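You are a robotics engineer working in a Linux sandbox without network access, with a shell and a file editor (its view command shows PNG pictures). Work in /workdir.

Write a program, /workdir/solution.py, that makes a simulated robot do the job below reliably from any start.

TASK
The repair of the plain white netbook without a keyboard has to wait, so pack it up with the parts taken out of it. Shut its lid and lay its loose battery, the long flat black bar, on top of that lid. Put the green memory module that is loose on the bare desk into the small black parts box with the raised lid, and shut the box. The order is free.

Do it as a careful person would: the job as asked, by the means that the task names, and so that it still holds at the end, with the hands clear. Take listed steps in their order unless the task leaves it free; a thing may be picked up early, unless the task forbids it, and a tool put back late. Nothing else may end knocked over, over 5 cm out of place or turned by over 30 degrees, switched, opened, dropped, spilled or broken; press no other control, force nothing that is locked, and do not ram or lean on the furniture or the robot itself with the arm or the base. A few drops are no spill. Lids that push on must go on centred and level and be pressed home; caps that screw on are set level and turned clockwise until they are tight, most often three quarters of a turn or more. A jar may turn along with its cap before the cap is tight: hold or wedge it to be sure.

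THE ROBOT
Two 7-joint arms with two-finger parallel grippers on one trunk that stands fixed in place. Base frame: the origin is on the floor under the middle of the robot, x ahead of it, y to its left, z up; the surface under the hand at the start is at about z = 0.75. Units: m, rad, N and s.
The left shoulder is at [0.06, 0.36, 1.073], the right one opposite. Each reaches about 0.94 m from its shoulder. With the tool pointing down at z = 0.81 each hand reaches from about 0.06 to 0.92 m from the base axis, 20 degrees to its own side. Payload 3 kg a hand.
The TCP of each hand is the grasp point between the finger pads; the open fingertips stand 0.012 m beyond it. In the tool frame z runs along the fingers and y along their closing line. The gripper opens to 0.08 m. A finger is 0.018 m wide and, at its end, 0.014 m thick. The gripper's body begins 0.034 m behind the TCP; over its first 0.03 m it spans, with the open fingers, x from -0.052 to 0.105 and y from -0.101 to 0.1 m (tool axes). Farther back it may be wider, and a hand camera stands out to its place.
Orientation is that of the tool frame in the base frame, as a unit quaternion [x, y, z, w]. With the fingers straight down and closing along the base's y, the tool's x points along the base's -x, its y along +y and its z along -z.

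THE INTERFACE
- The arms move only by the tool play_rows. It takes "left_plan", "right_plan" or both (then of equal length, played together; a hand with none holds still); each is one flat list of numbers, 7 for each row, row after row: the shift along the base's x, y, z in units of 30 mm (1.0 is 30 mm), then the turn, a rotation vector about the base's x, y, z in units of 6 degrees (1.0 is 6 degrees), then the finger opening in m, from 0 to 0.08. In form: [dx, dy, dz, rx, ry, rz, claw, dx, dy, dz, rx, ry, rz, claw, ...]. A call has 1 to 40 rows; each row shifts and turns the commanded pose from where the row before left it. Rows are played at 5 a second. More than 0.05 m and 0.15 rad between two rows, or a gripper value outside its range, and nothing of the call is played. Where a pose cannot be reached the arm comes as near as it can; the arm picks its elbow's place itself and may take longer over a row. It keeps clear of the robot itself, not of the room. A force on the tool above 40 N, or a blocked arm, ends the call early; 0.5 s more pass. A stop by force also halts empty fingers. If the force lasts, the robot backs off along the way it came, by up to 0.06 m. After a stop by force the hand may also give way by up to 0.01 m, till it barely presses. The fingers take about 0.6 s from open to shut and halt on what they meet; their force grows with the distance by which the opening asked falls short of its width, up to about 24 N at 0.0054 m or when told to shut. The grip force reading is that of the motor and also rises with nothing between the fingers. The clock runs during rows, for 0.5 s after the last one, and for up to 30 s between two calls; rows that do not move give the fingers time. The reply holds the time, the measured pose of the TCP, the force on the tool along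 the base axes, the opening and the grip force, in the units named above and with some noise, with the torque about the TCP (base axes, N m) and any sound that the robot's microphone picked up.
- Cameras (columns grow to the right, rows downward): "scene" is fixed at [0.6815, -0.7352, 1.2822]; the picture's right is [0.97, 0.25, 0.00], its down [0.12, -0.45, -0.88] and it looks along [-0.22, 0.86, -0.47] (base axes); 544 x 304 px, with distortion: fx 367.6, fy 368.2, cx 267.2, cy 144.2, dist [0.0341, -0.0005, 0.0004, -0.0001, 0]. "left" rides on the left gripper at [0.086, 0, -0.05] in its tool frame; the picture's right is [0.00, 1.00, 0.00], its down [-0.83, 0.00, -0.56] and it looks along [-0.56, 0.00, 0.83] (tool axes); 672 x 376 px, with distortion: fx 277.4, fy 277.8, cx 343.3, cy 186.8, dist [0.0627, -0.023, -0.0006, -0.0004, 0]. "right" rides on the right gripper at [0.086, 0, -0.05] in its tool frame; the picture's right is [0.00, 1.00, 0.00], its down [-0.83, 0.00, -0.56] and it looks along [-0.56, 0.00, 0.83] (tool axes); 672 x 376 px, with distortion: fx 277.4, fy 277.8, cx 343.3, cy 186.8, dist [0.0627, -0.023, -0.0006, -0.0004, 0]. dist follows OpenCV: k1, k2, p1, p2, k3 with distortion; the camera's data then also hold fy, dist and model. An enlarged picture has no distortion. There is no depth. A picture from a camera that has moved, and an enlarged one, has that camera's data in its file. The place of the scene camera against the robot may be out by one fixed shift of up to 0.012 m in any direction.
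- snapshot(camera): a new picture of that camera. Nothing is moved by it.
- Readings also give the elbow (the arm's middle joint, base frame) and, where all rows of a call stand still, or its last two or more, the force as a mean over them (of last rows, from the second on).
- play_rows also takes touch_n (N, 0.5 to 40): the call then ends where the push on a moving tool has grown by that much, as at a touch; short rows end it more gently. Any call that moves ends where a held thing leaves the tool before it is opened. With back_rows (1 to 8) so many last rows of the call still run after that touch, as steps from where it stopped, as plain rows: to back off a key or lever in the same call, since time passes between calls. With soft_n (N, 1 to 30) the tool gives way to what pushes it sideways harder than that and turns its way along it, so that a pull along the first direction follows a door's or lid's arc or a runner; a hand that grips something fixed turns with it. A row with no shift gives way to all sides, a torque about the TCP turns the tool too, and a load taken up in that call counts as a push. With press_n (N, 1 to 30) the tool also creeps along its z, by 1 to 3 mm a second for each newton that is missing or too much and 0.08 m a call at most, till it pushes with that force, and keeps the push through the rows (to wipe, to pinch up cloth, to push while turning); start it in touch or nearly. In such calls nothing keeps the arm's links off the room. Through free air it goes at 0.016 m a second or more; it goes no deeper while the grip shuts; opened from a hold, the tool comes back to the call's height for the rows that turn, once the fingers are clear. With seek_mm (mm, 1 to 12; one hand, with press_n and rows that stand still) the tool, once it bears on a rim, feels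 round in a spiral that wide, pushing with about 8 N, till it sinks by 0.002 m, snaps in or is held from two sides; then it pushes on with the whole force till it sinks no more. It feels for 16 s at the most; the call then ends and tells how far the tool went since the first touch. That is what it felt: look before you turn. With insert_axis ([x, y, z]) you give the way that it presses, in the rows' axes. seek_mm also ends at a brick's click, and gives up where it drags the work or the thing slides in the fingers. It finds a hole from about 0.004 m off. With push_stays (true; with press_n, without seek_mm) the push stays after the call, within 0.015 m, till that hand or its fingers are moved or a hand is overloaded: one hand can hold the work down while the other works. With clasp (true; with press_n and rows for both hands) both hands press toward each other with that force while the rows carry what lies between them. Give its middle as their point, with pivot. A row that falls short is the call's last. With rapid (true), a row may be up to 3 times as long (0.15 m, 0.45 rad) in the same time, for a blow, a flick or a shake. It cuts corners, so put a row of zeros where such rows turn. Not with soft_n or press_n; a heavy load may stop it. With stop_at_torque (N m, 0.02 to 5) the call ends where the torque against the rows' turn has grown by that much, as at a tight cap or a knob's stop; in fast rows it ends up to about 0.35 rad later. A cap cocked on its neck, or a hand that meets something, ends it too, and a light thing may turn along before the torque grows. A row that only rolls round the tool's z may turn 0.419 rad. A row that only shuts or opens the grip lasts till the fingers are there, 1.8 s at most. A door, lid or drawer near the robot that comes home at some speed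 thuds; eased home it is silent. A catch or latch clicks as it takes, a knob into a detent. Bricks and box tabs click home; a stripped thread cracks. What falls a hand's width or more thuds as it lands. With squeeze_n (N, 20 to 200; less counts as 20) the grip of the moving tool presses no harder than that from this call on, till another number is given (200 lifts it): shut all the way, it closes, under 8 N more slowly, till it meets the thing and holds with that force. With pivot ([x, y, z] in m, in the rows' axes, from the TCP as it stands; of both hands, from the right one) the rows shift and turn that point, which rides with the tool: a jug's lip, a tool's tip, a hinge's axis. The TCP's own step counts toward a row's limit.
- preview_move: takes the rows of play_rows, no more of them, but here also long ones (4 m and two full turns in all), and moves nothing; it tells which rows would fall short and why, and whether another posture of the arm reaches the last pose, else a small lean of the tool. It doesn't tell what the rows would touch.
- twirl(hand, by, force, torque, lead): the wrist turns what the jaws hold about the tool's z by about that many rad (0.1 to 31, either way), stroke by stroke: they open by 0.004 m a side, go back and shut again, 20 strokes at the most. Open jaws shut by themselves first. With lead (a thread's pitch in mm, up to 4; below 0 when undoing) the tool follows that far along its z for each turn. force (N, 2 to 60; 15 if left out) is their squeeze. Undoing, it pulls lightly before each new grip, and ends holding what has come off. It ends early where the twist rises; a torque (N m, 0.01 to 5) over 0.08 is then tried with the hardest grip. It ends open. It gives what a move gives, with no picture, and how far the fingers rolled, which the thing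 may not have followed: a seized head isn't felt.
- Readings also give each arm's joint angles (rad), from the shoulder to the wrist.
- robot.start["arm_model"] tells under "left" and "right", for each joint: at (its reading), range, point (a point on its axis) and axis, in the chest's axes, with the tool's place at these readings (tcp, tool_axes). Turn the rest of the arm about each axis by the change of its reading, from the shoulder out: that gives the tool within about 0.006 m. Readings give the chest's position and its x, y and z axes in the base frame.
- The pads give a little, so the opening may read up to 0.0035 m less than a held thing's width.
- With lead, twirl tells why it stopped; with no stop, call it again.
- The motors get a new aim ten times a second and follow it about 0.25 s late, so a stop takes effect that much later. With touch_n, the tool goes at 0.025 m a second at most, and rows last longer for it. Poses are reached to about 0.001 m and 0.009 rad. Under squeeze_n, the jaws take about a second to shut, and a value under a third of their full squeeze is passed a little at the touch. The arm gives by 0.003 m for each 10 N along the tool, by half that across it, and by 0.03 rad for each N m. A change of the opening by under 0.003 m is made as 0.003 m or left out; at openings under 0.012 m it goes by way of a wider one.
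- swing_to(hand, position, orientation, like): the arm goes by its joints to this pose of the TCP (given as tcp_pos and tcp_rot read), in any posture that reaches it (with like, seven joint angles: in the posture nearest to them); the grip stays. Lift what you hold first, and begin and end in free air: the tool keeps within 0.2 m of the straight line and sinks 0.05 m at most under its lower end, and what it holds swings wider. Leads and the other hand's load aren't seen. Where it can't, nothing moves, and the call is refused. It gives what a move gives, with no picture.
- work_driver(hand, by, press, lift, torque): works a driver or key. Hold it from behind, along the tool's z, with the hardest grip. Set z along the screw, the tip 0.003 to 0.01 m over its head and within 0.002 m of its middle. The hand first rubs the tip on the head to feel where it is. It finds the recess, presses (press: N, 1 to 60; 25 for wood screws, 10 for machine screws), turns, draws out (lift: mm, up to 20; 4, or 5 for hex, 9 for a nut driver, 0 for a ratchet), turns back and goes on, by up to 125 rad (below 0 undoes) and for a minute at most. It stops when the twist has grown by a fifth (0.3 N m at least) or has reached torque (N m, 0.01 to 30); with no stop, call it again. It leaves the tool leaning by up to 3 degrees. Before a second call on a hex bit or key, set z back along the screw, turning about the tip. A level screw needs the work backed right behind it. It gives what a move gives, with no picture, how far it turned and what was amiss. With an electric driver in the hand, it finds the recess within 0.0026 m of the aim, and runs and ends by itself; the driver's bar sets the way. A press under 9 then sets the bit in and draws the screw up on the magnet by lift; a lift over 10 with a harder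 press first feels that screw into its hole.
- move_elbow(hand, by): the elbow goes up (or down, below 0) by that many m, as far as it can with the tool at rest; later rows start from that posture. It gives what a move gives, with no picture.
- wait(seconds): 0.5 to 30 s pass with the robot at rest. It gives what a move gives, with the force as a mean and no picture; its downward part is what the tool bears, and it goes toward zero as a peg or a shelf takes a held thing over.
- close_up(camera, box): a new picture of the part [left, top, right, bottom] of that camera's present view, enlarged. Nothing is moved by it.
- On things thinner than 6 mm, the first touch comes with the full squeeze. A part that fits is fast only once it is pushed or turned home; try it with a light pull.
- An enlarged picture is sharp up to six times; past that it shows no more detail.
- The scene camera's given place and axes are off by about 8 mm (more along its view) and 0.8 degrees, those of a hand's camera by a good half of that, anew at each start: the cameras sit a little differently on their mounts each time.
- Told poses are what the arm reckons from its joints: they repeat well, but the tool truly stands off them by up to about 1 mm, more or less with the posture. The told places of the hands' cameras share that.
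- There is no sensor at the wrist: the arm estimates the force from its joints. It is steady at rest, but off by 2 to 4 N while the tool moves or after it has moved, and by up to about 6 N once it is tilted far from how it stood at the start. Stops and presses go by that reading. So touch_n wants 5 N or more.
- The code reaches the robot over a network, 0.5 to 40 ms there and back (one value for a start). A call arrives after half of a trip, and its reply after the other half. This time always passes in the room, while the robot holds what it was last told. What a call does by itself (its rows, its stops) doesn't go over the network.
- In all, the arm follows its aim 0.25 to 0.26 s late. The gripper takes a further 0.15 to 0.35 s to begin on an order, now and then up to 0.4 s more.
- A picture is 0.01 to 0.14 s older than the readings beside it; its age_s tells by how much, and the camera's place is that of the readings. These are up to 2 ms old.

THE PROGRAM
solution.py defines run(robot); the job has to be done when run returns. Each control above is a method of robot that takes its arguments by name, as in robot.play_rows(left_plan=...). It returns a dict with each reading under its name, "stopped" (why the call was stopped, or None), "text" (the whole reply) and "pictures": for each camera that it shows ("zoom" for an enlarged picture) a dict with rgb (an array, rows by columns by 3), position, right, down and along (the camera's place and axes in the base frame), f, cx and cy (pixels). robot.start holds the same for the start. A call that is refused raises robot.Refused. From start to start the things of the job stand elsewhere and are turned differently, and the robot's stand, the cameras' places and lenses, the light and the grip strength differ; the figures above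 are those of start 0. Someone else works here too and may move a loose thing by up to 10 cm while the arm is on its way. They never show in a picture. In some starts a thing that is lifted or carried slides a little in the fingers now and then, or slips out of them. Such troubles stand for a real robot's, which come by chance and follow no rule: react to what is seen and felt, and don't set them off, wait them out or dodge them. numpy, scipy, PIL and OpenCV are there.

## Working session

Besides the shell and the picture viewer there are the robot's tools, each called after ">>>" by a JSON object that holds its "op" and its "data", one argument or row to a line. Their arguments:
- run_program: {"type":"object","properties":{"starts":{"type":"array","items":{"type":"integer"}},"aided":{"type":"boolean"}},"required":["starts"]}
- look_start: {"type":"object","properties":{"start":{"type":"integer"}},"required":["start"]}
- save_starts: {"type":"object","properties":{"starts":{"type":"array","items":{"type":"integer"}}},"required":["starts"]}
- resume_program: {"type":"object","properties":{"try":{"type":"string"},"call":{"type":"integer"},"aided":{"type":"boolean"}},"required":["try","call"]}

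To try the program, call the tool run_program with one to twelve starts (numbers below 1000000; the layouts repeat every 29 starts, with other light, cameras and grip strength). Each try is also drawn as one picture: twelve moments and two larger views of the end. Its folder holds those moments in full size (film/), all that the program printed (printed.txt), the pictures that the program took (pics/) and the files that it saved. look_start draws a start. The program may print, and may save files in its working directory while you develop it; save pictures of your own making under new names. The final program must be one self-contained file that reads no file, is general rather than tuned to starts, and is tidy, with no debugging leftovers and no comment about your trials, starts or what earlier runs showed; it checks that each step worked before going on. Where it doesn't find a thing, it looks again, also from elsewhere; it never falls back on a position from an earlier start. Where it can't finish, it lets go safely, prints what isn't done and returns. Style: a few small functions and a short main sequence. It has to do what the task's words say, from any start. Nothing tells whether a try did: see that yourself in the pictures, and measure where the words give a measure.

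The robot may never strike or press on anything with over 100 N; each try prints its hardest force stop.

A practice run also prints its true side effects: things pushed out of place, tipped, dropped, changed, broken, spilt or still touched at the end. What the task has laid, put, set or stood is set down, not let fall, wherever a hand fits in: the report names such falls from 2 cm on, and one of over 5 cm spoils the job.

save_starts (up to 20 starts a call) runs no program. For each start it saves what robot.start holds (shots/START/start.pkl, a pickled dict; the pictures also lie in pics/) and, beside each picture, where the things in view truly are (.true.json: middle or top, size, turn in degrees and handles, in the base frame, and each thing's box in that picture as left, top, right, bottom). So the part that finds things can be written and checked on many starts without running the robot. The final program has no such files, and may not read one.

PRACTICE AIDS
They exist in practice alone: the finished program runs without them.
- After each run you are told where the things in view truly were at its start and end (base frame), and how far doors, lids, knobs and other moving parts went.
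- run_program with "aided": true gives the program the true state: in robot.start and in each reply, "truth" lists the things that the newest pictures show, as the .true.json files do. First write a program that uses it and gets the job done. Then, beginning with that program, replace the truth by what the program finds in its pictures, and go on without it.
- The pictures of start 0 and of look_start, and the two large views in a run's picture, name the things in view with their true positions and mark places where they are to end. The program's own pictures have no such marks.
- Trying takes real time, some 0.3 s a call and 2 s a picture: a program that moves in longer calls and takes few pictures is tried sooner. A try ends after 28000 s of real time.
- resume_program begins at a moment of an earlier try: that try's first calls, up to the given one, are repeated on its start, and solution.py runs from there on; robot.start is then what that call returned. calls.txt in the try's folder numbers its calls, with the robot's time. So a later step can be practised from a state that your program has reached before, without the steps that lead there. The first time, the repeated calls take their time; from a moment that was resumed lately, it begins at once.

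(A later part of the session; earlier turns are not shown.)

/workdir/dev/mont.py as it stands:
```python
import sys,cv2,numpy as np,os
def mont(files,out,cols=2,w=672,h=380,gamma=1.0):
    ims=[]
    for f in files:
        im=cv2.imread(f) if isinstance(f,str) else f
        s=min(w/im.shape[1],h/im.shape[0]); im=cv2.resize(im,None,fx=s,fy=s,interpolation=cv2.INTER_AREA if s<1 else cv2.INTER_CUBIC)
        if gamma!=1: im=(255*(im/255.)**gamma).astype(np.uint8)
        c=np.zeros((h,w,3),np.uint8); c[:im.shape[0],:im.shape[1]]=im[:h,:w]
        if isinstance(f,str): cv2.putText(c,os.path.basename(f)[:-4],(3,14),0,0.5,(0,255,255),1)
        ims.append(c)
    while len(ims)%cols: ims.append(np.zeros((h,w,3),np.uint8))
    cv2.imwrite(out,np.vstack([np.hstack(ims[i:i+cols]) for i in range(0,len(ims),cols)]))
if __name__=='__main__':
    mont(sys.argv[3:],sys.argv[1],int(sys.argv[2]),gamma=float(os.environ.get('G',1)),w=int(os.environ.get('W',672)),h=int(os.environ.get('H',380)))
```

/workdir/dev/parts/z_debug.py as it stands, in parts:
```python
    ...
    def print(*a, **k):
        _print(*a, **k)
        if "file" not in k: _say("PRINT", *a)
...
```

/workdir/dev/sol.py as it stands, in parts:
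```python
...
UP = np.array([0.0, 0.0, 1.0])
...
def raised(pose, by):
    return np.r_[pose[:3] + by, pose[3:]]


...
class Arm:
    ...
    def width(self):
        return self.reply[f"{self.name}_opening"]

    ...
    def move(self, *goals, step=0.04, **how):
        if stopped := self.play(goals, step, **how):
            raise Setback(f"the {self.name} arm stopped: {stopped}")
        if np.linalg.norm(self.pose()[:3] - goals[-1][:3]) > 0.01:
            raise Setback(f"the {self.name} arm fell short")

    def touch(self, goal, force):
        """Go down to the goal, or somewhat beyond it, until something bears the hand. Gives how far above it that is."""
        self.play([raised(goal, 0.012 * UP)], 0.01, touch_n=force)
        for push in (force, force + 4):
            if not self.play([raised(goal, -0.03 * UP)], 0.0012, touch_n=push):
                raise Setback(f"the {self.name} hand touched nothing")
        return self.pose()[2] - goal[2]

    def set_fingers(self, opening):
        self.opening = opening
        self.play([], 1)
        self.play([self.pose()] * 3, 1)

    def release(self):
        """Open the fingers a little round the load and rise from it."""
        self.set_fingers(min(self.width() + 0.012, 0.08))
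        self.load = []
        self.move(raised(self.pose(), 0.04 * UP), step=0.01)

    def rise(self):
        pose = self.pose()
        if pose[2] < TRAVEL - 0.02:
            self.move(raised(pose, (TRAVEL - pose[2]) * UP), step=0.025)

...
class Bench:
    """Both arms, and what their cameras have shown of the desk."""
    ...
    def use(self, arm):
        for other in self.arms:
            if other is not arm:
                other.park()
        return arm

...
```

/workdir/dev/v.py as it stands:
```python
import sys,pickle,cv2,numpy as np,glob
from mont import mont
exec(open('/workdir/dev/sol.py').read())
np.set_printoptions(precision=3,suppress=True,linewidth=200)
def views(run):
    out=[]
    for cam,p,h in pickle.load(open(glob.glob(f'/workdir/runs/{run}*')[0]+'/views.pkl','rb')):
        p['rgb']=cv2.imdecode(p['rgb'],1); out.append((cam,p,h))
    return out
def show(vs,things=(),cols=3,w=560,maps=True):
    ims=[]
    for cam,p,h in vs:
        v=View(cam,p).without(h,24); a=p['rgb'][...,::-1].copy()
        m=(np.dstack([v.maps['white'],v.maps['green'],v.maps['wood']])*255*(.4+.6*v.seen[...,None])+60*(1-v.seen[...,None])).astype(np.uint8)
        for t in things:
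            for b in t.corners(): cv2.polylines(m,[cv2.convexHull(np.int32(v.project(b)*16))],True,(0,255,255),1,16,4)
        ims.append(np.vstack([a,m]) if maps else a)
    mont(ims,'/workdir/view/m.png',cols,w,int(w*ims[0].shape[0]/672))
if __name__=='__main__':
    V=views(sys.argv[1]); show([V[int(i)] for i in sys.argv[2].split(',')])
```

```bash
cd /workdir/runs; for d in 020_*; do echo == $d; cat $d/probe.txt | sed 's/netbook //; s/memory //; s/  */ /g'; done
```

```text
== 020_start291
battery t 0.0 0 in hand [-0.0006 -0.0004 -0.0064] tilt 0
battery t 1.4 0 in hand [-0.0004 -0.0002 -0.0063] tilt 0
battery t 2.3 1 in hand [-0.0005 -0.0002 -0.0068] tilt 0
battery t 3.5 2 in hand [-0.0002 0.0001 -0.0059] tilt 0
battery t 4.7 3 in hand [-0.0005 -0.0002 -0.0061] tilt 0
battery t 5.8 4 in hand [-0.0005 -0.0002 -0.0062] tilt 0
battery t 7.0 3 in hand [-0.0008 -0.0002 -0.0058] tilt 0
battery t 8.2 2 in hand [-0.0001 -0. -0.006 ] tilt 0
battery t 9.3 1 in hand [-0.0002 0.0006 -0.0066] tilt 0
battery t 10.5 0 in hand [-0.0007 0.0005 -0.0066] tilt 0
battery t 11.7 1 in hand [-0.0001 0.0003 -0.0065] tilt 0
battery t 12.8 2 in hand [-0.0004 -0.0003 -0.0065] tilt 0
battery t 14.0 3 in hand [-0.0007 -0.0004 -0.0063] tilt 0
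battery t 15.2 4 in hand [-0. 0.0002 -0.0069] tilt 0
battery t 16.3 3 in hand [-0.0001 0.0004 -0.0064] tilt 0
battery t 17.5 2 in hand [-0.0006 -0.0003 -0.0062] tilt 0
battery t 18.6 1 in hand [-0.0003 -0.0002 -0.0067] tilt 0
battery t 19.8 0 in hand [-0.001 0.0006 -0.0064] tilt 0
module t 0.0 0 in hand [-0.0007 0.0003 -0.0106] tilt 0
module t 1.4 0 in hand [-0.0005 0.0001 -0.0111] tilt 0
module t 2.3 1 in hand [-0.0005 0.0001 -0.0109] tilt 0
module t 3.5 2 in hand [-0.0002 0.0006 -0.0104] tilt 0
module t 4.7 3 in hand [-0.0012 0.0007 -0.0106] tilt 0
module t 5.8 4 in hand [-0.0002 0.0001 -0.0108] tilt 0
module t 7.0 3 in hand [-0.0009 0.0002 -0.0104] tilt 0
module t 8.1 2 in hand [-0.0012 0.0006 -0.0109] tilt 0
module t 9.3 1 in hand [-0.0014 -0.0003 -0.0105] tilt 0
module t 10.5 0 in hand [-0.0008 0.0002 -0.0107] tilt 0
module t 11.6 1 in hand [-0.0009 -0.0004 -0.0111] tilt 0
module t 12.8 2 in hand [-0.0003 -0.0002 -0.0112] tilt 0
module t 14.0 3 in hand [-0.0011 -0.0002 -0.0111] tilt 0
module t 15.1 4 in hand [-0.0008 0.0006 -0.0105] tilt 0
module t 16.3 3 in hand [-0.0008 0. -0.011 ] tilt 1
module t 17.5 2 in hand [-0.0007 -0.0001 -0.0109] tilt 0
module t 18.6 1 in hand [-0.0006 0.0001 -0.0109] tilt 0
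the right hand lost what it held 19.599999999999994
== 020_start292
battery t 0.0 0 in hand [-0.0002 0. -0.0065] tilt 0
the right hand lost what it held 1.1999999999999993
module t 0.0 0 in hand [ 0.0001 -0.0002 -0.0105] tilt 0
module t 1.4 0 in hand [-0.0002 0.0003 -0.0109] tilt 0
module t 2.4 1 in hand [ 0.0002 0.0005 -0.0107] tilt 0
module t 3.5 2 in hand [ 0.0001 -0. -0.0103] tilt 0
module t 4.7 3 in hand [-0.0001 0.0003 -0.0104] tilt 0
module t 5.9 4 in hand [ 0.0005 0.0007 -0.0108] tilt 0
module t 7.1 3 in hand [ 0.0005 -0.0002 -0.0106] tilt 0
module t 8.2 2 in hand [ 0.0003 -0. -0.0112] tilt 0
module t 9.4 1 in hand [-0.0004 -0.0002 -0.0115] tilt 0
module t 10.6 0 in hand [-0.0004 -0.0002 -0.0113] tilt 0
module t 11.7 1 in hand [-0.0003 0.0001 -0.0111] tilt 0
module t 12.9 2 in hand [ 0.0002 0.0001 -0.0107] tilt 0
module t 14.1 3 in hand [-0.0001 0.0005 -0.0104] tilt 0
module t 15.2 4 in hand [ 0. 0.0001 -0.0112] tilt 0
module t 16.4 3 in hand [ 0. 0.0009 -0.0105] tilt 0
module t 17.6 2 in hand [ 0.0003 -0.0002 -0.0107] tilt 0
module t 18.7 1 in hand [-0.0004 -0.0001 -0.0107] tilt 0
the right hand lost what it held 19.9
== 020_start295
battery t 0.0 0 in hand [-0. -0.0002 -0.0062] tilt 0
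the right hand lost what it held 1.1999999999999993
module t 0.0 0 in hand [-0.0001 -0.0007 -0.0102] tilt 0
module t 1.3 0 in hand [ 0.0001 -0.0004 -0.0104] tilt 0
module t 2.3 1 in hand [ 0.0001 -0.0001 -0.0102] tilt 0
module t 3.4 2 in hand [-0.0001 0. -0.0102] tilt 0
module t 4.6 3 in hand [-0.0004 -0.0007 -0.0108] tilt 0
module t 5.7 4 in hand [-0.0001 -0.0006 -0.0105] tilt 0
module t 6.9 3 in hand [-0.0001 -0.0008 -0.0108] tilt 0
module t 8.1 2 in hand [-0.0007 -0.0003 -0.0108] tilt 0
module t 9.2 1 in hand [-0.0003 -0.0001 -0.0107] tilt 0
module t 10.4 0 in hand [-0.0005 -0.0004 -0.0109] tilt 0
module t 11.5 1 in hand [ 0.0003 0. -0.0108] tilt 0
module t 12.7 2 in hand [-0. -0.0006 -0.0102] tilt 0
module t 13.9 3 in hand [-0.0001 -0.0005 -0.0101] tilt 0
module t 15.0 4 in hand [-0.0005 -0.0004 -0.0108] tilt 0
module t 16.2 3 in hand [-0. 0.0001 -0.0108] tilt 0
module t 17.4 2 in hand [-0.0005 -0. -0.0105] tilt 0
module t 18.5 1 in hand [-0.0009 -0.0007 -0.0111] tilt 0
module t 19.7 0 in hand [ 0.0004 -0.0008 -0.0102] tilt 0
```

```bash
cd /workdir/dev; cat > probe.py <<'EOF'

def run(robot):
    np.set_printoptions(precision=4, suppress=True, linewidth=200)
    out = open("probe.txt", "w", buffering=1)
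    bench = Bench(robot); arm = bench.use(bench.arms[1])
    def truth(name="memory module"):
        r = robot.snapshot(camera="right")
        T = r["truth"]; T = T["things"] if isinstance(T, dict) else T
        for t in T:
            if t["name"] == name: return np.array(t["centre"]), np.radians(t["yaw"]), t["tilt"]
    arm.opening = 0.08; arm.move(np.array([0.36, -0.15, 0.98, 0.5, 0, 0]))
    for lift, moving in ((0.0003, 1), (0.0003, 0), (-0.001, 1), (-0.002, 1), (0.001, 1)):
        for attempt in range(3):
            at, yaw, _ = truth(); yaw = (yaw + 0.3) % np.pi - 0.3
            pose = np.array([*at[:2], 0.762, yaw, 0, 0])
            arm.opening = 0.054; arm.move(raised(pose, 0.08 * UP)); at2, _, _ = truth()
            if np.linalg.norm(at2 - at) > 0.003: continue
            arm.touch(pose, 6); z0 = arm.pose()[2]; arm.move(raised(arm.pose(), lift * UP)); f = arm.reply["right_force"]; arm.set_fingers(0)
            if arm.width() > 0.02: break
        t0, p0 = arm.reply["t"], arm.pose()
        print("lift", lift, "moving", moving, "touch z %.4f grip z %.4f" % (z0, p0[2]), f, arm.reply["right_force"], arm.width(), arm.reply["right_gripper_force"], file=out)
        try:
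            for k in range(10):
                goals = [np.array([0.33 + 0.08 * moving * (j % 2), -0.165, 0.7825 + 0.0003 * k, p0[3], 0, 0]) for j in range(5)]
                if k == 0: arm.move(raised(p0, 0.02 * UP))
                arm.move(*goals, step=0.03)
                if not moving: arm.reply = robot.wait(seconds=2)
                a, y, tilt = truth()
                print("   t %.1f" % (arm.reply["t"] - t0), "z %.4f" % (a - arm.pose()[:3])[2], "tilt", tilt, arm.width(), end=";", file=out)
            arm.touch(np.r_[arm.pose()[:2], p0[2:]], 6); arm.release(); print(file=out)
        except Setback as e: print(e, arm.reply["t"] - t0, file=out)
        arm.opening = 0.054; arm.move(raised(arm.pose(), 0.07 * UP))
    arm.rise()
EOF
cat sol.py probe.py > ../solution.py
```

```text
(no output)
```

>>> {"op": "run_program", "data": {
  "starts": [0,292],
  "aided": true
}}

```text
start 0: the program ran to its end; ended at 333 s after 230 calls; force stops 3, the hardest at 40 N; side effects: memory module was let fall 4 cm into its place; picture: runs/021_start0/film.png
truly, at the start (base frame, m): plain netbook lid middle [0.448, 0.272, 0.843], turned to 134.3 degrees (shut 0.0, open 115.0); netbook battery middle [0.55, -0.225, 0.759], turned 0.0 degrees; plain netbook middle [0.32, 0.202, 0.761], turned -61.0 degrees; memory module middle [0.34, -0.15, 0.752], turned -90.0 degrees; parts box middle [0.734, -0.015, 0.765], turned 65.0 degrees; parts box lid middle [0.674, 0.013, 0.835], turned to 100.0 degrees (shut 0.0, open 105.0); volume dial middle [0.678, 0.322, 0.869], turned to 60.0 degrees (shut 0.0, open 240.0); mode switch middle [0.705, 0.329, 0.866], slid to 0.0 (shut 0.0, open 0.018); disc lid middle [0.689, 0.232, 0.865], turned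 to -0.0 degrees (shut 0.0, open 80.0); wire loop middle [0.688, -0.158, 0.752], turned -90.0 degrees; power supply switch middle [0.721, -0.397, 0.837], turned to -12.0 degrees (shut -12.0, open 12.0); cross bit middle [0.58, -0.265, 0.758], turned -90.0 degrees; tuning dial middle [0.678, 0.142, 0.869], turned to 60.0 degrees (shut 0.0, open 240.0); stickered netbook lid middle [0.498, -0.032, 0.782], turned to -0.0 degrees (shut 0.0, open 115.0); stickered netbook top cover middle [0.493, -0.033, 0.765], turned -80.0 degrees; play button middle [0.706, 0.144, 0.863], slid to -0.0 (shut 0.0, open 0.002)
truly, at the end (base frame, m): plain netbook lid middle [0.448, 0.272, 0.843], turned to 134.3 degrees (shut 0.0, open 115.0); netbook battery middle [0.55, -0.225, 0.759], turned 0.0 degrees; plain netbook middle [0.32, 0.202, 0.761], turned -61.0 degrees; memory module middle [0.39, -0.165, 0.752], turned -90.0 degrees; parts box middle [0.734, -0.015, 0.765], turned 65.0 degrees; parts box lid middle [0.674, 0.013, 0.835], turned to 100.0 degrees (shut 0.0, open 105.0); stickered netbook right touchpad button middle [0.41, -0.066, 0.775], slid to -0.0 (shut 0.0, open 0.001); stickered netbook left touchpad button middle [0.403, -0.027, 0.775], slid to -0.0 (shut 0.0, open 0.001); screw tin middle [0.393, -0.286, 0.764], turned -90.0 degrees; stickered netbook lid middle [0.499, -0.03, 0.782], turned to -0.0 degrees (shut 0.0, open 115.0); stickered netbook top cover middle [0.494, -0.031, 0.765], turned -80.0 degrees; stickered netbook middle [0.505, -0.029, 0.762], turned -80.0 degrees; plain netbook right touchpad button middle [0.254, 0.143, 0.775], slid to -0.0 (shut 0.0, open 0.001); precision screwdriver middle [0.58, -0.334, 0.761], turned -90.0 degrees; plain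 netbook power button middle [0.428, 0.139, 0.776], slid to -0.0 (shut 0.0, open 0.001); plain netbook left touchpad button middle [0.235, 0.178, 0.775], slid to -0.0 (shut 0.0, open 0.001)
truly, parts that move: plain netbook lid turns from 0 (shut) to 115 (open) degrees: 134.3 at the start, 134.3 to 134.3 on the way, 134.3 at the end; parts box lid turns from 0 (shut) to 105 (open) degrees: 100 at the start, 100 to 100 on the way, 100 at the end; volume dial turns from 0 (shut) to 240 (open) degrees: 60 at the start, 60 to 60 on the way, 60 at the end; mode switch slides from 0 (shut) to 18 (open) mm: 0 at the start, 0 to 0 on the way, 0 at the end; disc lid turns from 0 (shut) to 80 (open) degrees: -0 at the start, -0 to -0 on the way, -0 at the end; power supply switch turns from -12 (shut) to 12 (open) degrees: -12 at the start, -12 to -12 on the way, -12 at the end; tuning dial turns from 0 (shut) to 240 (open) degrees: 60 at the start, 60 to 60 on the way, 60 at the end; stickered netbook lid turns from 0 (shut) to 115 (open) degrees: -0 at the start, -0 to -0 on the way, -0 at the end

start 292: the program ran to its end; ended at 297 s after 209 calls; force stops 5, the hardest at 40 N; side effects: memory module was let fall 5 cm into its place; picture: runs/021_start292/film.png
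truly, at the start (base frame, m): plain netbook lid middle [0.448, 0.272, 0.843], turned to 134.3 degrees (shut 0.0, open 115.0); netbook battery middle [0.55, -0.225, 0.759], turned 0.0 degrees; plain netbook middle [0.32, 0.202, 0.761], turned -61.0 degrees; memory module middle [0.34, -0.15, 0.752], turned -90.0 degrees; parts box middle [0.803, -0.073, 0.768], turned 138.0 degrees; parts box lid middle [0.752, -0.129, 0.832], turned to 104.5 degrees (shut 0.0, open 105.0); volume dial middle [0.678, 0.322, 0.869], turned to 60.0 degrees (shut 0.0, open 240.0); mode switch middle [0.705, 0.329, 0.866], slid to 0.0 (shut 0.0, open 0.018); disc lid middle [0.689, 0.232, 0.865], turned to -0.0 degrees (shut 0.0, open 80.0); carrying handle middle [0.754, 0.232, 0.85], turned to -0.0 degrees (shut 0.0, open 90.0); tuning dial middle [0.678, 0.142, 0.869], turned to 60.0 degrees (shut 0.0, open 240.0); cd radio middle [0.682, 0.232, 0.806], turned -90.0 degrees; play button middle [0.706, 0.144, 0.863], slid to -0.0 (shut 0.0, open 0.002); screw tin middle [0.393, -0.285, 0.764], turned -90.0 degrees; stickered netbook lid middle [0.498, -0.032, 0.782], turned to -0.0 degrees (shut 0.0, open 115.0); rubber pad middle [0.405, -0.314, 0.753], turned -5.0 degrees
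truly, at the end (base frame, m): plain netbook lid middle [0.448, 0.272, 0.843], turned to 134.3 degrees (shut 0.0, open 115.0); netbook battery middle [0.55, -0.225, 0.759], turned 0.0 degrees; plain netbook middle [0.32, 0.202, 0.761], turned -61.0 degrees; memory module middle [0.394, -0.164, 0.752], turned -90.0 degrees; parts box middle [0.803, -0.073, 0.768], turned 138.0 degrees; parts box lid middle [0.752, -0.129, 0.832], turned to 104.5 degrees (shut 0.0, open 105.0); stickered netbook right touchpad button middle [0.41, -0.065, 0.775], slid to -0.0 (shut 0.0, open 0.001); screw tin middle [0.393, -0.285, 0.764], turned -90.0 degrees; stickered netbook left touchpad button middle [0.403, -0.026, 0.775], slid to -0.0 (shut 0.0, open 0.001); stickered netbook lid middle [0.5, -0.029, 0.782], turned to -0.0 degrees (shut 0.0, open 115.0); stickered netbook top cover middle [0.494, -0.03, 0.765], turned -80.0 degrees; stickered netbook middle [0.506, -0.028, 0.762], turned -80.0 degrees; cross bit middle [0.58, -0.265, 0.758], turned -90.0 degrees; plain netbook right touchpad button middle [0.254, 0.143, 0.775], slid to -0.0 (shut 0.0, open 0.001); precision screwdriver middle [0.58, -0.334, 0.761], turned -90.0 degrees; dusting brush middle [0.368, -0.481, 0.756], turned 23.0 degrees
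truly, parts that move: plain netbook lid turns from 0 (shut) to 115 (open) degrees: 134.3 at the start, 134.3 to 134.3 on the way, 134.3 at the end; parts box lid turns from 0 (shut) to 105 (open) degrees: 104.5 at the start, 104.5 to 104.5 on the way, 104.5 at the end; volume dial turns from 0 (shut) to 240 (open) degrees: 60 at the start, 60 to 60 on the way, 60 at the end; mode switch slides from 0 (shut) to 18 (open) mm: 0 at the start, 0 to 0 on the way, 0 at the end; disc lid turns from 0 (shut) to 80 (open) degrees: -0 at the start, -0 to -0 on the way, -0 at the end; carrying handle turns from 0 (shut) to 90 (open) degrees: -0 at the start, -0 to -0 on the way, -0 at the end; tuning dial turns from 0 (shut) to 240 (open) degrees: 60 at the start, 60 to 60 on the way, 60 at the end; play button slides from 0 (shut) to 2 (open) mm: -0 at the start, -0 to -0 on the way, -0 at the end
```

```bash
cd /workdir/runs; for d in 021_*; do echo == $d; cat $d/probe.txt | sed 's/netbook //; s/memory //; s/  */ /g'; done
```

```text
== 021_start0
lift 0.0003 moving 1 touch z 0.7623 grip z 0.7622 [-0.3, -0.1, 0.7] [-0.4, -0.1, 0.8] 0.0298 23.9
the right arm stopped: stopped in row 5 (right hand): the force on the tool passed its limit at 40 N (the readings are from after the stop); the commanded pose is now the measured one 2.400000000000002
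lift 0.0003 moving 0 touch z 0.8001 grip z 0.8001 [0.3, 0.9, 0.7] [1.2, 0.0, 1.1] 0.0 19.0
 t 5.5 z -0.0310 tilt 0 0.0; t 9.7 z -0.0308 tilt 0 0.0; t 14.0 z -0.0308 tilt 0 0.0; t 18.2 z -0.0314 tilt 0 0.0; t 22.5 z -0.0314 tilt 0 0.0; t 26.7 z -0.0326 tilt 0 0.0; t 30.9 z -0.0326 tilt 0 0.0; t 35.2 z -0.0326 tilt 0 0.0; t 39.4 z -0.0327 tilt 0 0.0; t 43.6 z -0.0327 tilt 0 0.0;the right hand touched nothing 53.2
lift -0.001 moving 1 touch z 0.8002 grip z 0.7990 [-0.8, 0.7, 6.3] [-0.5, 1.2, 2.0] 0.0 16.5
 t 4.6 z -0.0308 tilt 0 0.0; t 7.9 z -0.0302 tilt 0 0.0; t 11.3 z -0.0317 tilt 0 0.0; t 14.6 z -0.0313 tilt 0 0.0; t 17.9 z -0.0311 tilt 0 0.0; t 21.3 z -0.0324 tilt 0 0.0; t 24.6 z -0.0317 tilt 0 0.0; t 27.9 z -0.0329 tilt 0 0.0; t 31.2 z -0.0328 tilt 0 0.0; t 34.6 z -0.0336 tilt 0 0.0;the right hand touched nothing 44.20000000000002
lift -0.002 moving 1 touch z 0.8000 grip z 0.7979 [1.8, 0.0, 6.6] [1.1, 0.4, 1.0] 0.0 16.6
 t 4.6 z -0.0316 tilt 0 0.0; t 7.9 z -0.0298 tilt 0 0.0; t 11.3 z -0.0312 tilt 0 0.0; t 14.6 z -0.0319 tilt 0 0.0; t 17.9 z -0.0316 tilt 0 0.0; t 21.2 z -0.0319 tilt 0 0.0; t 24.6 z -0.0325 tilt 0 0.0; t 27.9 z -0.0324 tilt 0 0.0; t 31.2 z -0.0328 tilt 0 0.0; t 34.6 z -0.0339 tilt 0 0.0;the right hand touched nothing 44.0
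lift 0.001 moving 1 touch z 0.7999 grip z 0.8012 [-1.2, 1.6, 0.6] [-1.2, 1.6, 0.5] 0.0 17.8
 t 4.6 z -0.0305 tilt 0 0.0; t 7.9 z -0.0313 tilt 0 0.0; t 11.3 z -0.0310 tilt 0 0.0; t 14.6 z -0.0315 tilt 0 0.0; t 17.9 z -0.0319 tilt 0 0.0; t 21.2 z -0.0322 tilt 0 0.0; t 24.6 z -0.0322 tilt 0 0.0; t 27.9 z -0.0322 tilt 0 0.0; t 31.2 z -0.0330 tilt 0 0.0; t 34.6 z -0.0335 tilt 0 0.0;the right hand touched nothing 44.099999999999966
== 021_start292
lift 0.0003 moving 1 touch z 0.7623 grip z 0.7624 [1.2, 0.7, -0.2] [0.5, 1.0, -0.3] 0.0299 28.9
the right arm stopped: stopped in row 5 (right hand): the force on the tool passed its limit at 40 N (the readings are from after the stop); the commanded pose is now the measured one 2.3999999999999986
lift 0.0003 moving 0 touch z 0.8000 grip z 0.8001 [-2.2, 2.0, -1.4] [-2.0, 2.4, -2.3] 0.0 22.5
 t 5.6 z -0.0311 tilt 0 0.0; t 9.9 z -0.0300 tilt 0 0.0; t 14.2 z -0.0310 tilt 0 0.0; t 18.5 z -0.0322 tilt 0 0.0; t 22.8 z -0.0313 tilt 0 0.0; t 27.1 z -0.0325 tilt 0 0.0; t 31.4 z -0.0325 tilt 0 0.0; t 35.7 z -0.0319 tilt 0 0.0; t 40.0 z -0.0329 tilt 0 0.0; t 44.3 z -0.0329 tilt 0 0.0;the right hand touched nothing 53.900000000000006
lift -0.001 moving 1 touch z 0.8003 grip z 0.7988 [-1.0, 0.9, 3.0] [-0.4, 1.3, -0.5] 0.0 22.6
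 t 4.7 z -0.0306 tilt 0 0.0; t 8.1 z -0.0310 tilt 0 0.0; t 11.4 z -0.0308 tilt 0 0.0; t 14.8 z -0.0314 tilt 0 0.0; t 18.2 z -0.0316 tilt 0 0.0; t 21.6 z -0.0319 tilt 0 0.0; t 24.9 z -0.0327 tilt 0 0.0; t 28.3 z -0.0320 tilt 0 0.0; t 31.7 z -0.0331 tilt 0 0.0; t 35.0 z -0.0333 tilt 0 0.0;the right hand touched nothing 44.80000000000001
lift -0.002 moving 1 touch z 0.7998 grip z 0.7983 [-2.0, 0.6, 5.4] [0.3, 0.2, -1.1] 0.0 22.5
the right arm stopped: stopped in row 7 (right hand): the force on the tool passed its limit at 40 N (the readings are from after the stop); the commanded pose is now the measured one 2.8000000000000114
lift 0.001 moving 1 touch z 0.8002 grip z 0.8006 [0.4, 1.0, -2.3] [0.3, 1.1, -2.4] 0.0 22.6
 t 4.7 z -0.0308 tilt 0 0.0; t 8.1 z -0.0304 tilt 0 0.0; t 11.4 z -0.0313 tilt 0 0.0; t 14.8 z -0.0318 tilt 0 0.0; t 18.2 z -0.0319 tilt 0 0.0; t 21.5 z -0.0320 tilt 0 0.0; t 24.9 z -0.0317 tilt 0 0.0; t 28.3 z -0.0323 tilt 0 0.0; t 31.7 z -0.0334 tilt 0 0.0; t 35.0 z -0.0331 tilt 0 0.0;the right hand touched nothing 44.599999999999994
```

```bash
cd /workdir/dev; sed -i 's/0.33 + 0.08 \* moving \* (j % 2), -0.165, 0.7825/0.34 - 0.05 * moving * (j % 2), -0.15 - 0.05 * moving * (j % 2), 0.7825/' probe.py; cat sol.py probe.py > ../solution.py
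```

```text
(no output)
```

>>> {"op": "run_program", "data": {
  "starts": [292],
  "aided": true
}}

```text
start 292: the program crashed; ended at 104 s after 69 calls; force stops 1, the hardest at 40 N; side effects: none; picture: runs/022_start292/film.png
truly, at the start (base frame, m): plain netbook lid middle [0.448, 0.272, 0.843], turned to 134.3 degrees (shut 0.0, open 115.0); netbook battery middle [0.55, -0.225, 0.759], turned 0.0 degrees; plain netbook middle [0.32, 0.202, 0.761], turned -61.0 degrees; memory module middle [0.34, -0.15, 0.752], turned -90.0 degrees; parts box middle [0.803, -0.073, 0.768], turned 138.0 degrees; parts box lid middle [0.752, -0.129, 0.832], turned to 104.5 degrees (shut 0.0, open 105.0); volume dial middle [0.678, 0.322, 0.869], turned to 60.0 degrees (shut 0.0, open 240.0); mode switch middle [0.705, 0.329, 0.866], slid to 0.0 (shut 0.0, open 0.018); disc lid middle [0.689, 0.232, 0.865], turned to -0.0 degrees (shut 0.0, open 80.0); carrying handle middle [0.754, 0.232, 0.85], turned to -0.0 degrees (shut 0.0, open 90.0); tuning dial middle [0.678, 0.142, 0.869], turned to 60.0 degrees (shut 0.0, open 240.0); cd radio middle [0.682, 0.232, 0.806], turned -90.0 degrees; play button middle [0.706, 0.144, 0.863], slid to -0.0 (shut 0.0, open 0.002); screw tin middle [0.393, -0.285, 0.764], turned -90.0 degrees; stickered netbook lid middle [0.498, -0.032, 0.782], turned to -0.0 degrees (shut 0.0, open 115.0); rubber pad middle [0.405, -0.314, 0.753], turned -5.0 degrees
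truly, at the end (base frame, m): plain netbook lid middle [0.448, 0.272, 0.843], turned to 134.3 degrees (shut 0.0, open 115.0); netbook battery middle [0.55, -0.225, 0.759], turned 0.0 degrees; plain netbook middle [0.32, 0.202, 0.761], turned -61.0 degrees; memory module middle [0.313, -0.177, 0.752], turned -90.0 degrees; parts box middle [0.803, -0.073, 0.768], turned 138.0 degrees; parts box lid middle [0.752, -0.129, 0.832], turned to 104.5 degrees (shut 0.0, open 105.0); screw tin middle [0.393, -0.285, 0.764], turned -90.0 degrees; case screw middle [0.399, -0.286, 0.753], turned -179.0 degrees; stickered netbook top cover middle [0.493, -0.033, 0.765], turned -80.0 degrees; stickered netbook middle [0.505, -0.031, 0.762], turned -80.0 degrees; stickered netbook lid middle [0.498, -0.032, 0.782], turned to -0.0 degrees (shut 0.0, open 115.0); dusting brush middle [0.368, -0.481, 0.756], turned 23.0 degrees; precision screwdriver middle [0.58, -0.334, 0.761], turned -90.0 degrees; plain netbook right touchpad button middle [0.254, 0.143, 0.775], slid to -0.0 (shut 0.0, open 0.001); toothbrush middle [0.392, -0.533, 0.756], turned 21.0 degrees; plain netbook left touchpad button middle [0.235, 0.178, 0.775], slid to -0.0 (shut 0.0, open 0.001)
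truly, parts that move: plain netbook lid turns from 0 (shut) to 115 (open) degrees: 134.3 at the start, 134.3 to 134.3 on the way, 134.3 at the end; parts box lid turns from 0 (shut) to 105 (open) degrees: 104.5 at the start, 104.5 to 104.5 on the way, 104.5 at the end; volume dial turns from 0 (shut) to 240 (open) degrees: 60 at the start, 60 to 60 on the way, 60 at the end; mode switch slides from 0 (shut) to 18 (open) mm: 0 at the start, 0 to 0 on the way, 0 at the end; disc lid turns from 0 (shut) to 80 (open) degrees: -0 at the start, -0 to -0 on the way, -0 at the end; carrying handle turns from 0 (shut) to 90 (open) degrees: -0 at the start, -0 to -0 on the way, -0 at the end; tuning dial turns from 0 (shut) to 240 (open) degrees: 60 at the start, 60 to 60 on the way, 60 at the end; play button slides from 0 (shut) to 2 (open) mm: -0 at the start, -0 to -0 on the way, -0 at the end
Traceback (most recent call last):
  File "solution.py", line 711, in run
    arm.opening = 0.054; arm.move(raised(arm.pose(), 0.07 * UP))
                         ~~~~~~~~^^^^^^^^^^^^^^^^^^^^^^^^^^^^^^^
  File "solution.py", line 341, in move
    raise Setback(f"the {self.name} arm fell short")
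<run_path>.Setback: the right arm fell short
```

```bash
cd /workdir/runs; for d in 022_*; do echo == $d; cat $d/probe.txt | sed 's/tilt //g; s/  */ /g'; done
```

```text
== 022_start292
lift 0.0003 moving 1 touch z 0.7623 grip z 0.7624 [1.2, 0.7, -0.2] [0.5, 1.0, -0.3] 0.0299 28.9
 t 4.4 z -0.0103 0 0.0299; t 7.8 z -0.0106 0 0.0299; t 11.1 z -0.0112 0 0.0299; t 14.5 z -0.0126 0 0.0299;the right hand lost what it held 17.799999999999997
lift 0.0003 moving 0 touch z 0.7624 grip z 0.7624 [-0.8, 0.7, -2.1] [-0.8, 0.7, -2.3] 0.0299 28.6
 t 5.2 z -0.0107 0 0.0299; t 9.5 z -0.0106 1 0.0299; t 13.8 z -0.0105 1 0.0299; t 18.1 z -0.0105 0 0.0299; t 22.4 z -0.0105 1 0.0299; t 26.7 z -0.0106 0 0.0299;the right hand lost what it held 27.699999999999996
lift -0.001 moving 1 touch z 0.7622 grip z 0.7629 [-0.6, 2.1, 3.3] [0.4, 1.5, -1.9] 0.0299 29.1
 t 4.3 z -0.0116 0 0.0299; t 7.7 z -0.0110 0 0.0299;the right hand lost what it held 10.200000000000003
```

```bash
cd /workdir/dev; for s in 414 433 408 427 406 424; do grep -B1 "end_shift" ../runs/016_start$s/log.txt | grep -v "^--" | paste - - | awk -v s=$s '{print s, $3, $NF}'; done; cat > t15.py <<'EOF'
from v import *
L=[]
for a in sys.argv[1:]:
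    r,i=a.split(':'); L.append(views(r)[int(i)])
show([(c,p,[]) for c,p,h in L],cols=3,w=560)
EOF
```

```text
414 15 0.000
414 28 0.014
433 21 0.000
433 34 0.007
408 15 0.000
408 22 0.000
408 44 0.010
427 15 0.000
427 28 0.001
406 15 0.000
406 28 0.003
406 38 0.001
424 15 0.000
424 28 0.002
```

```bash
cd /workdir/dev; python3 t15.py 016_start414:28 016_start433:34 016_start408:44 016_start427:28 016_start406:28 016_start408:22
```

```text
(no output)
```

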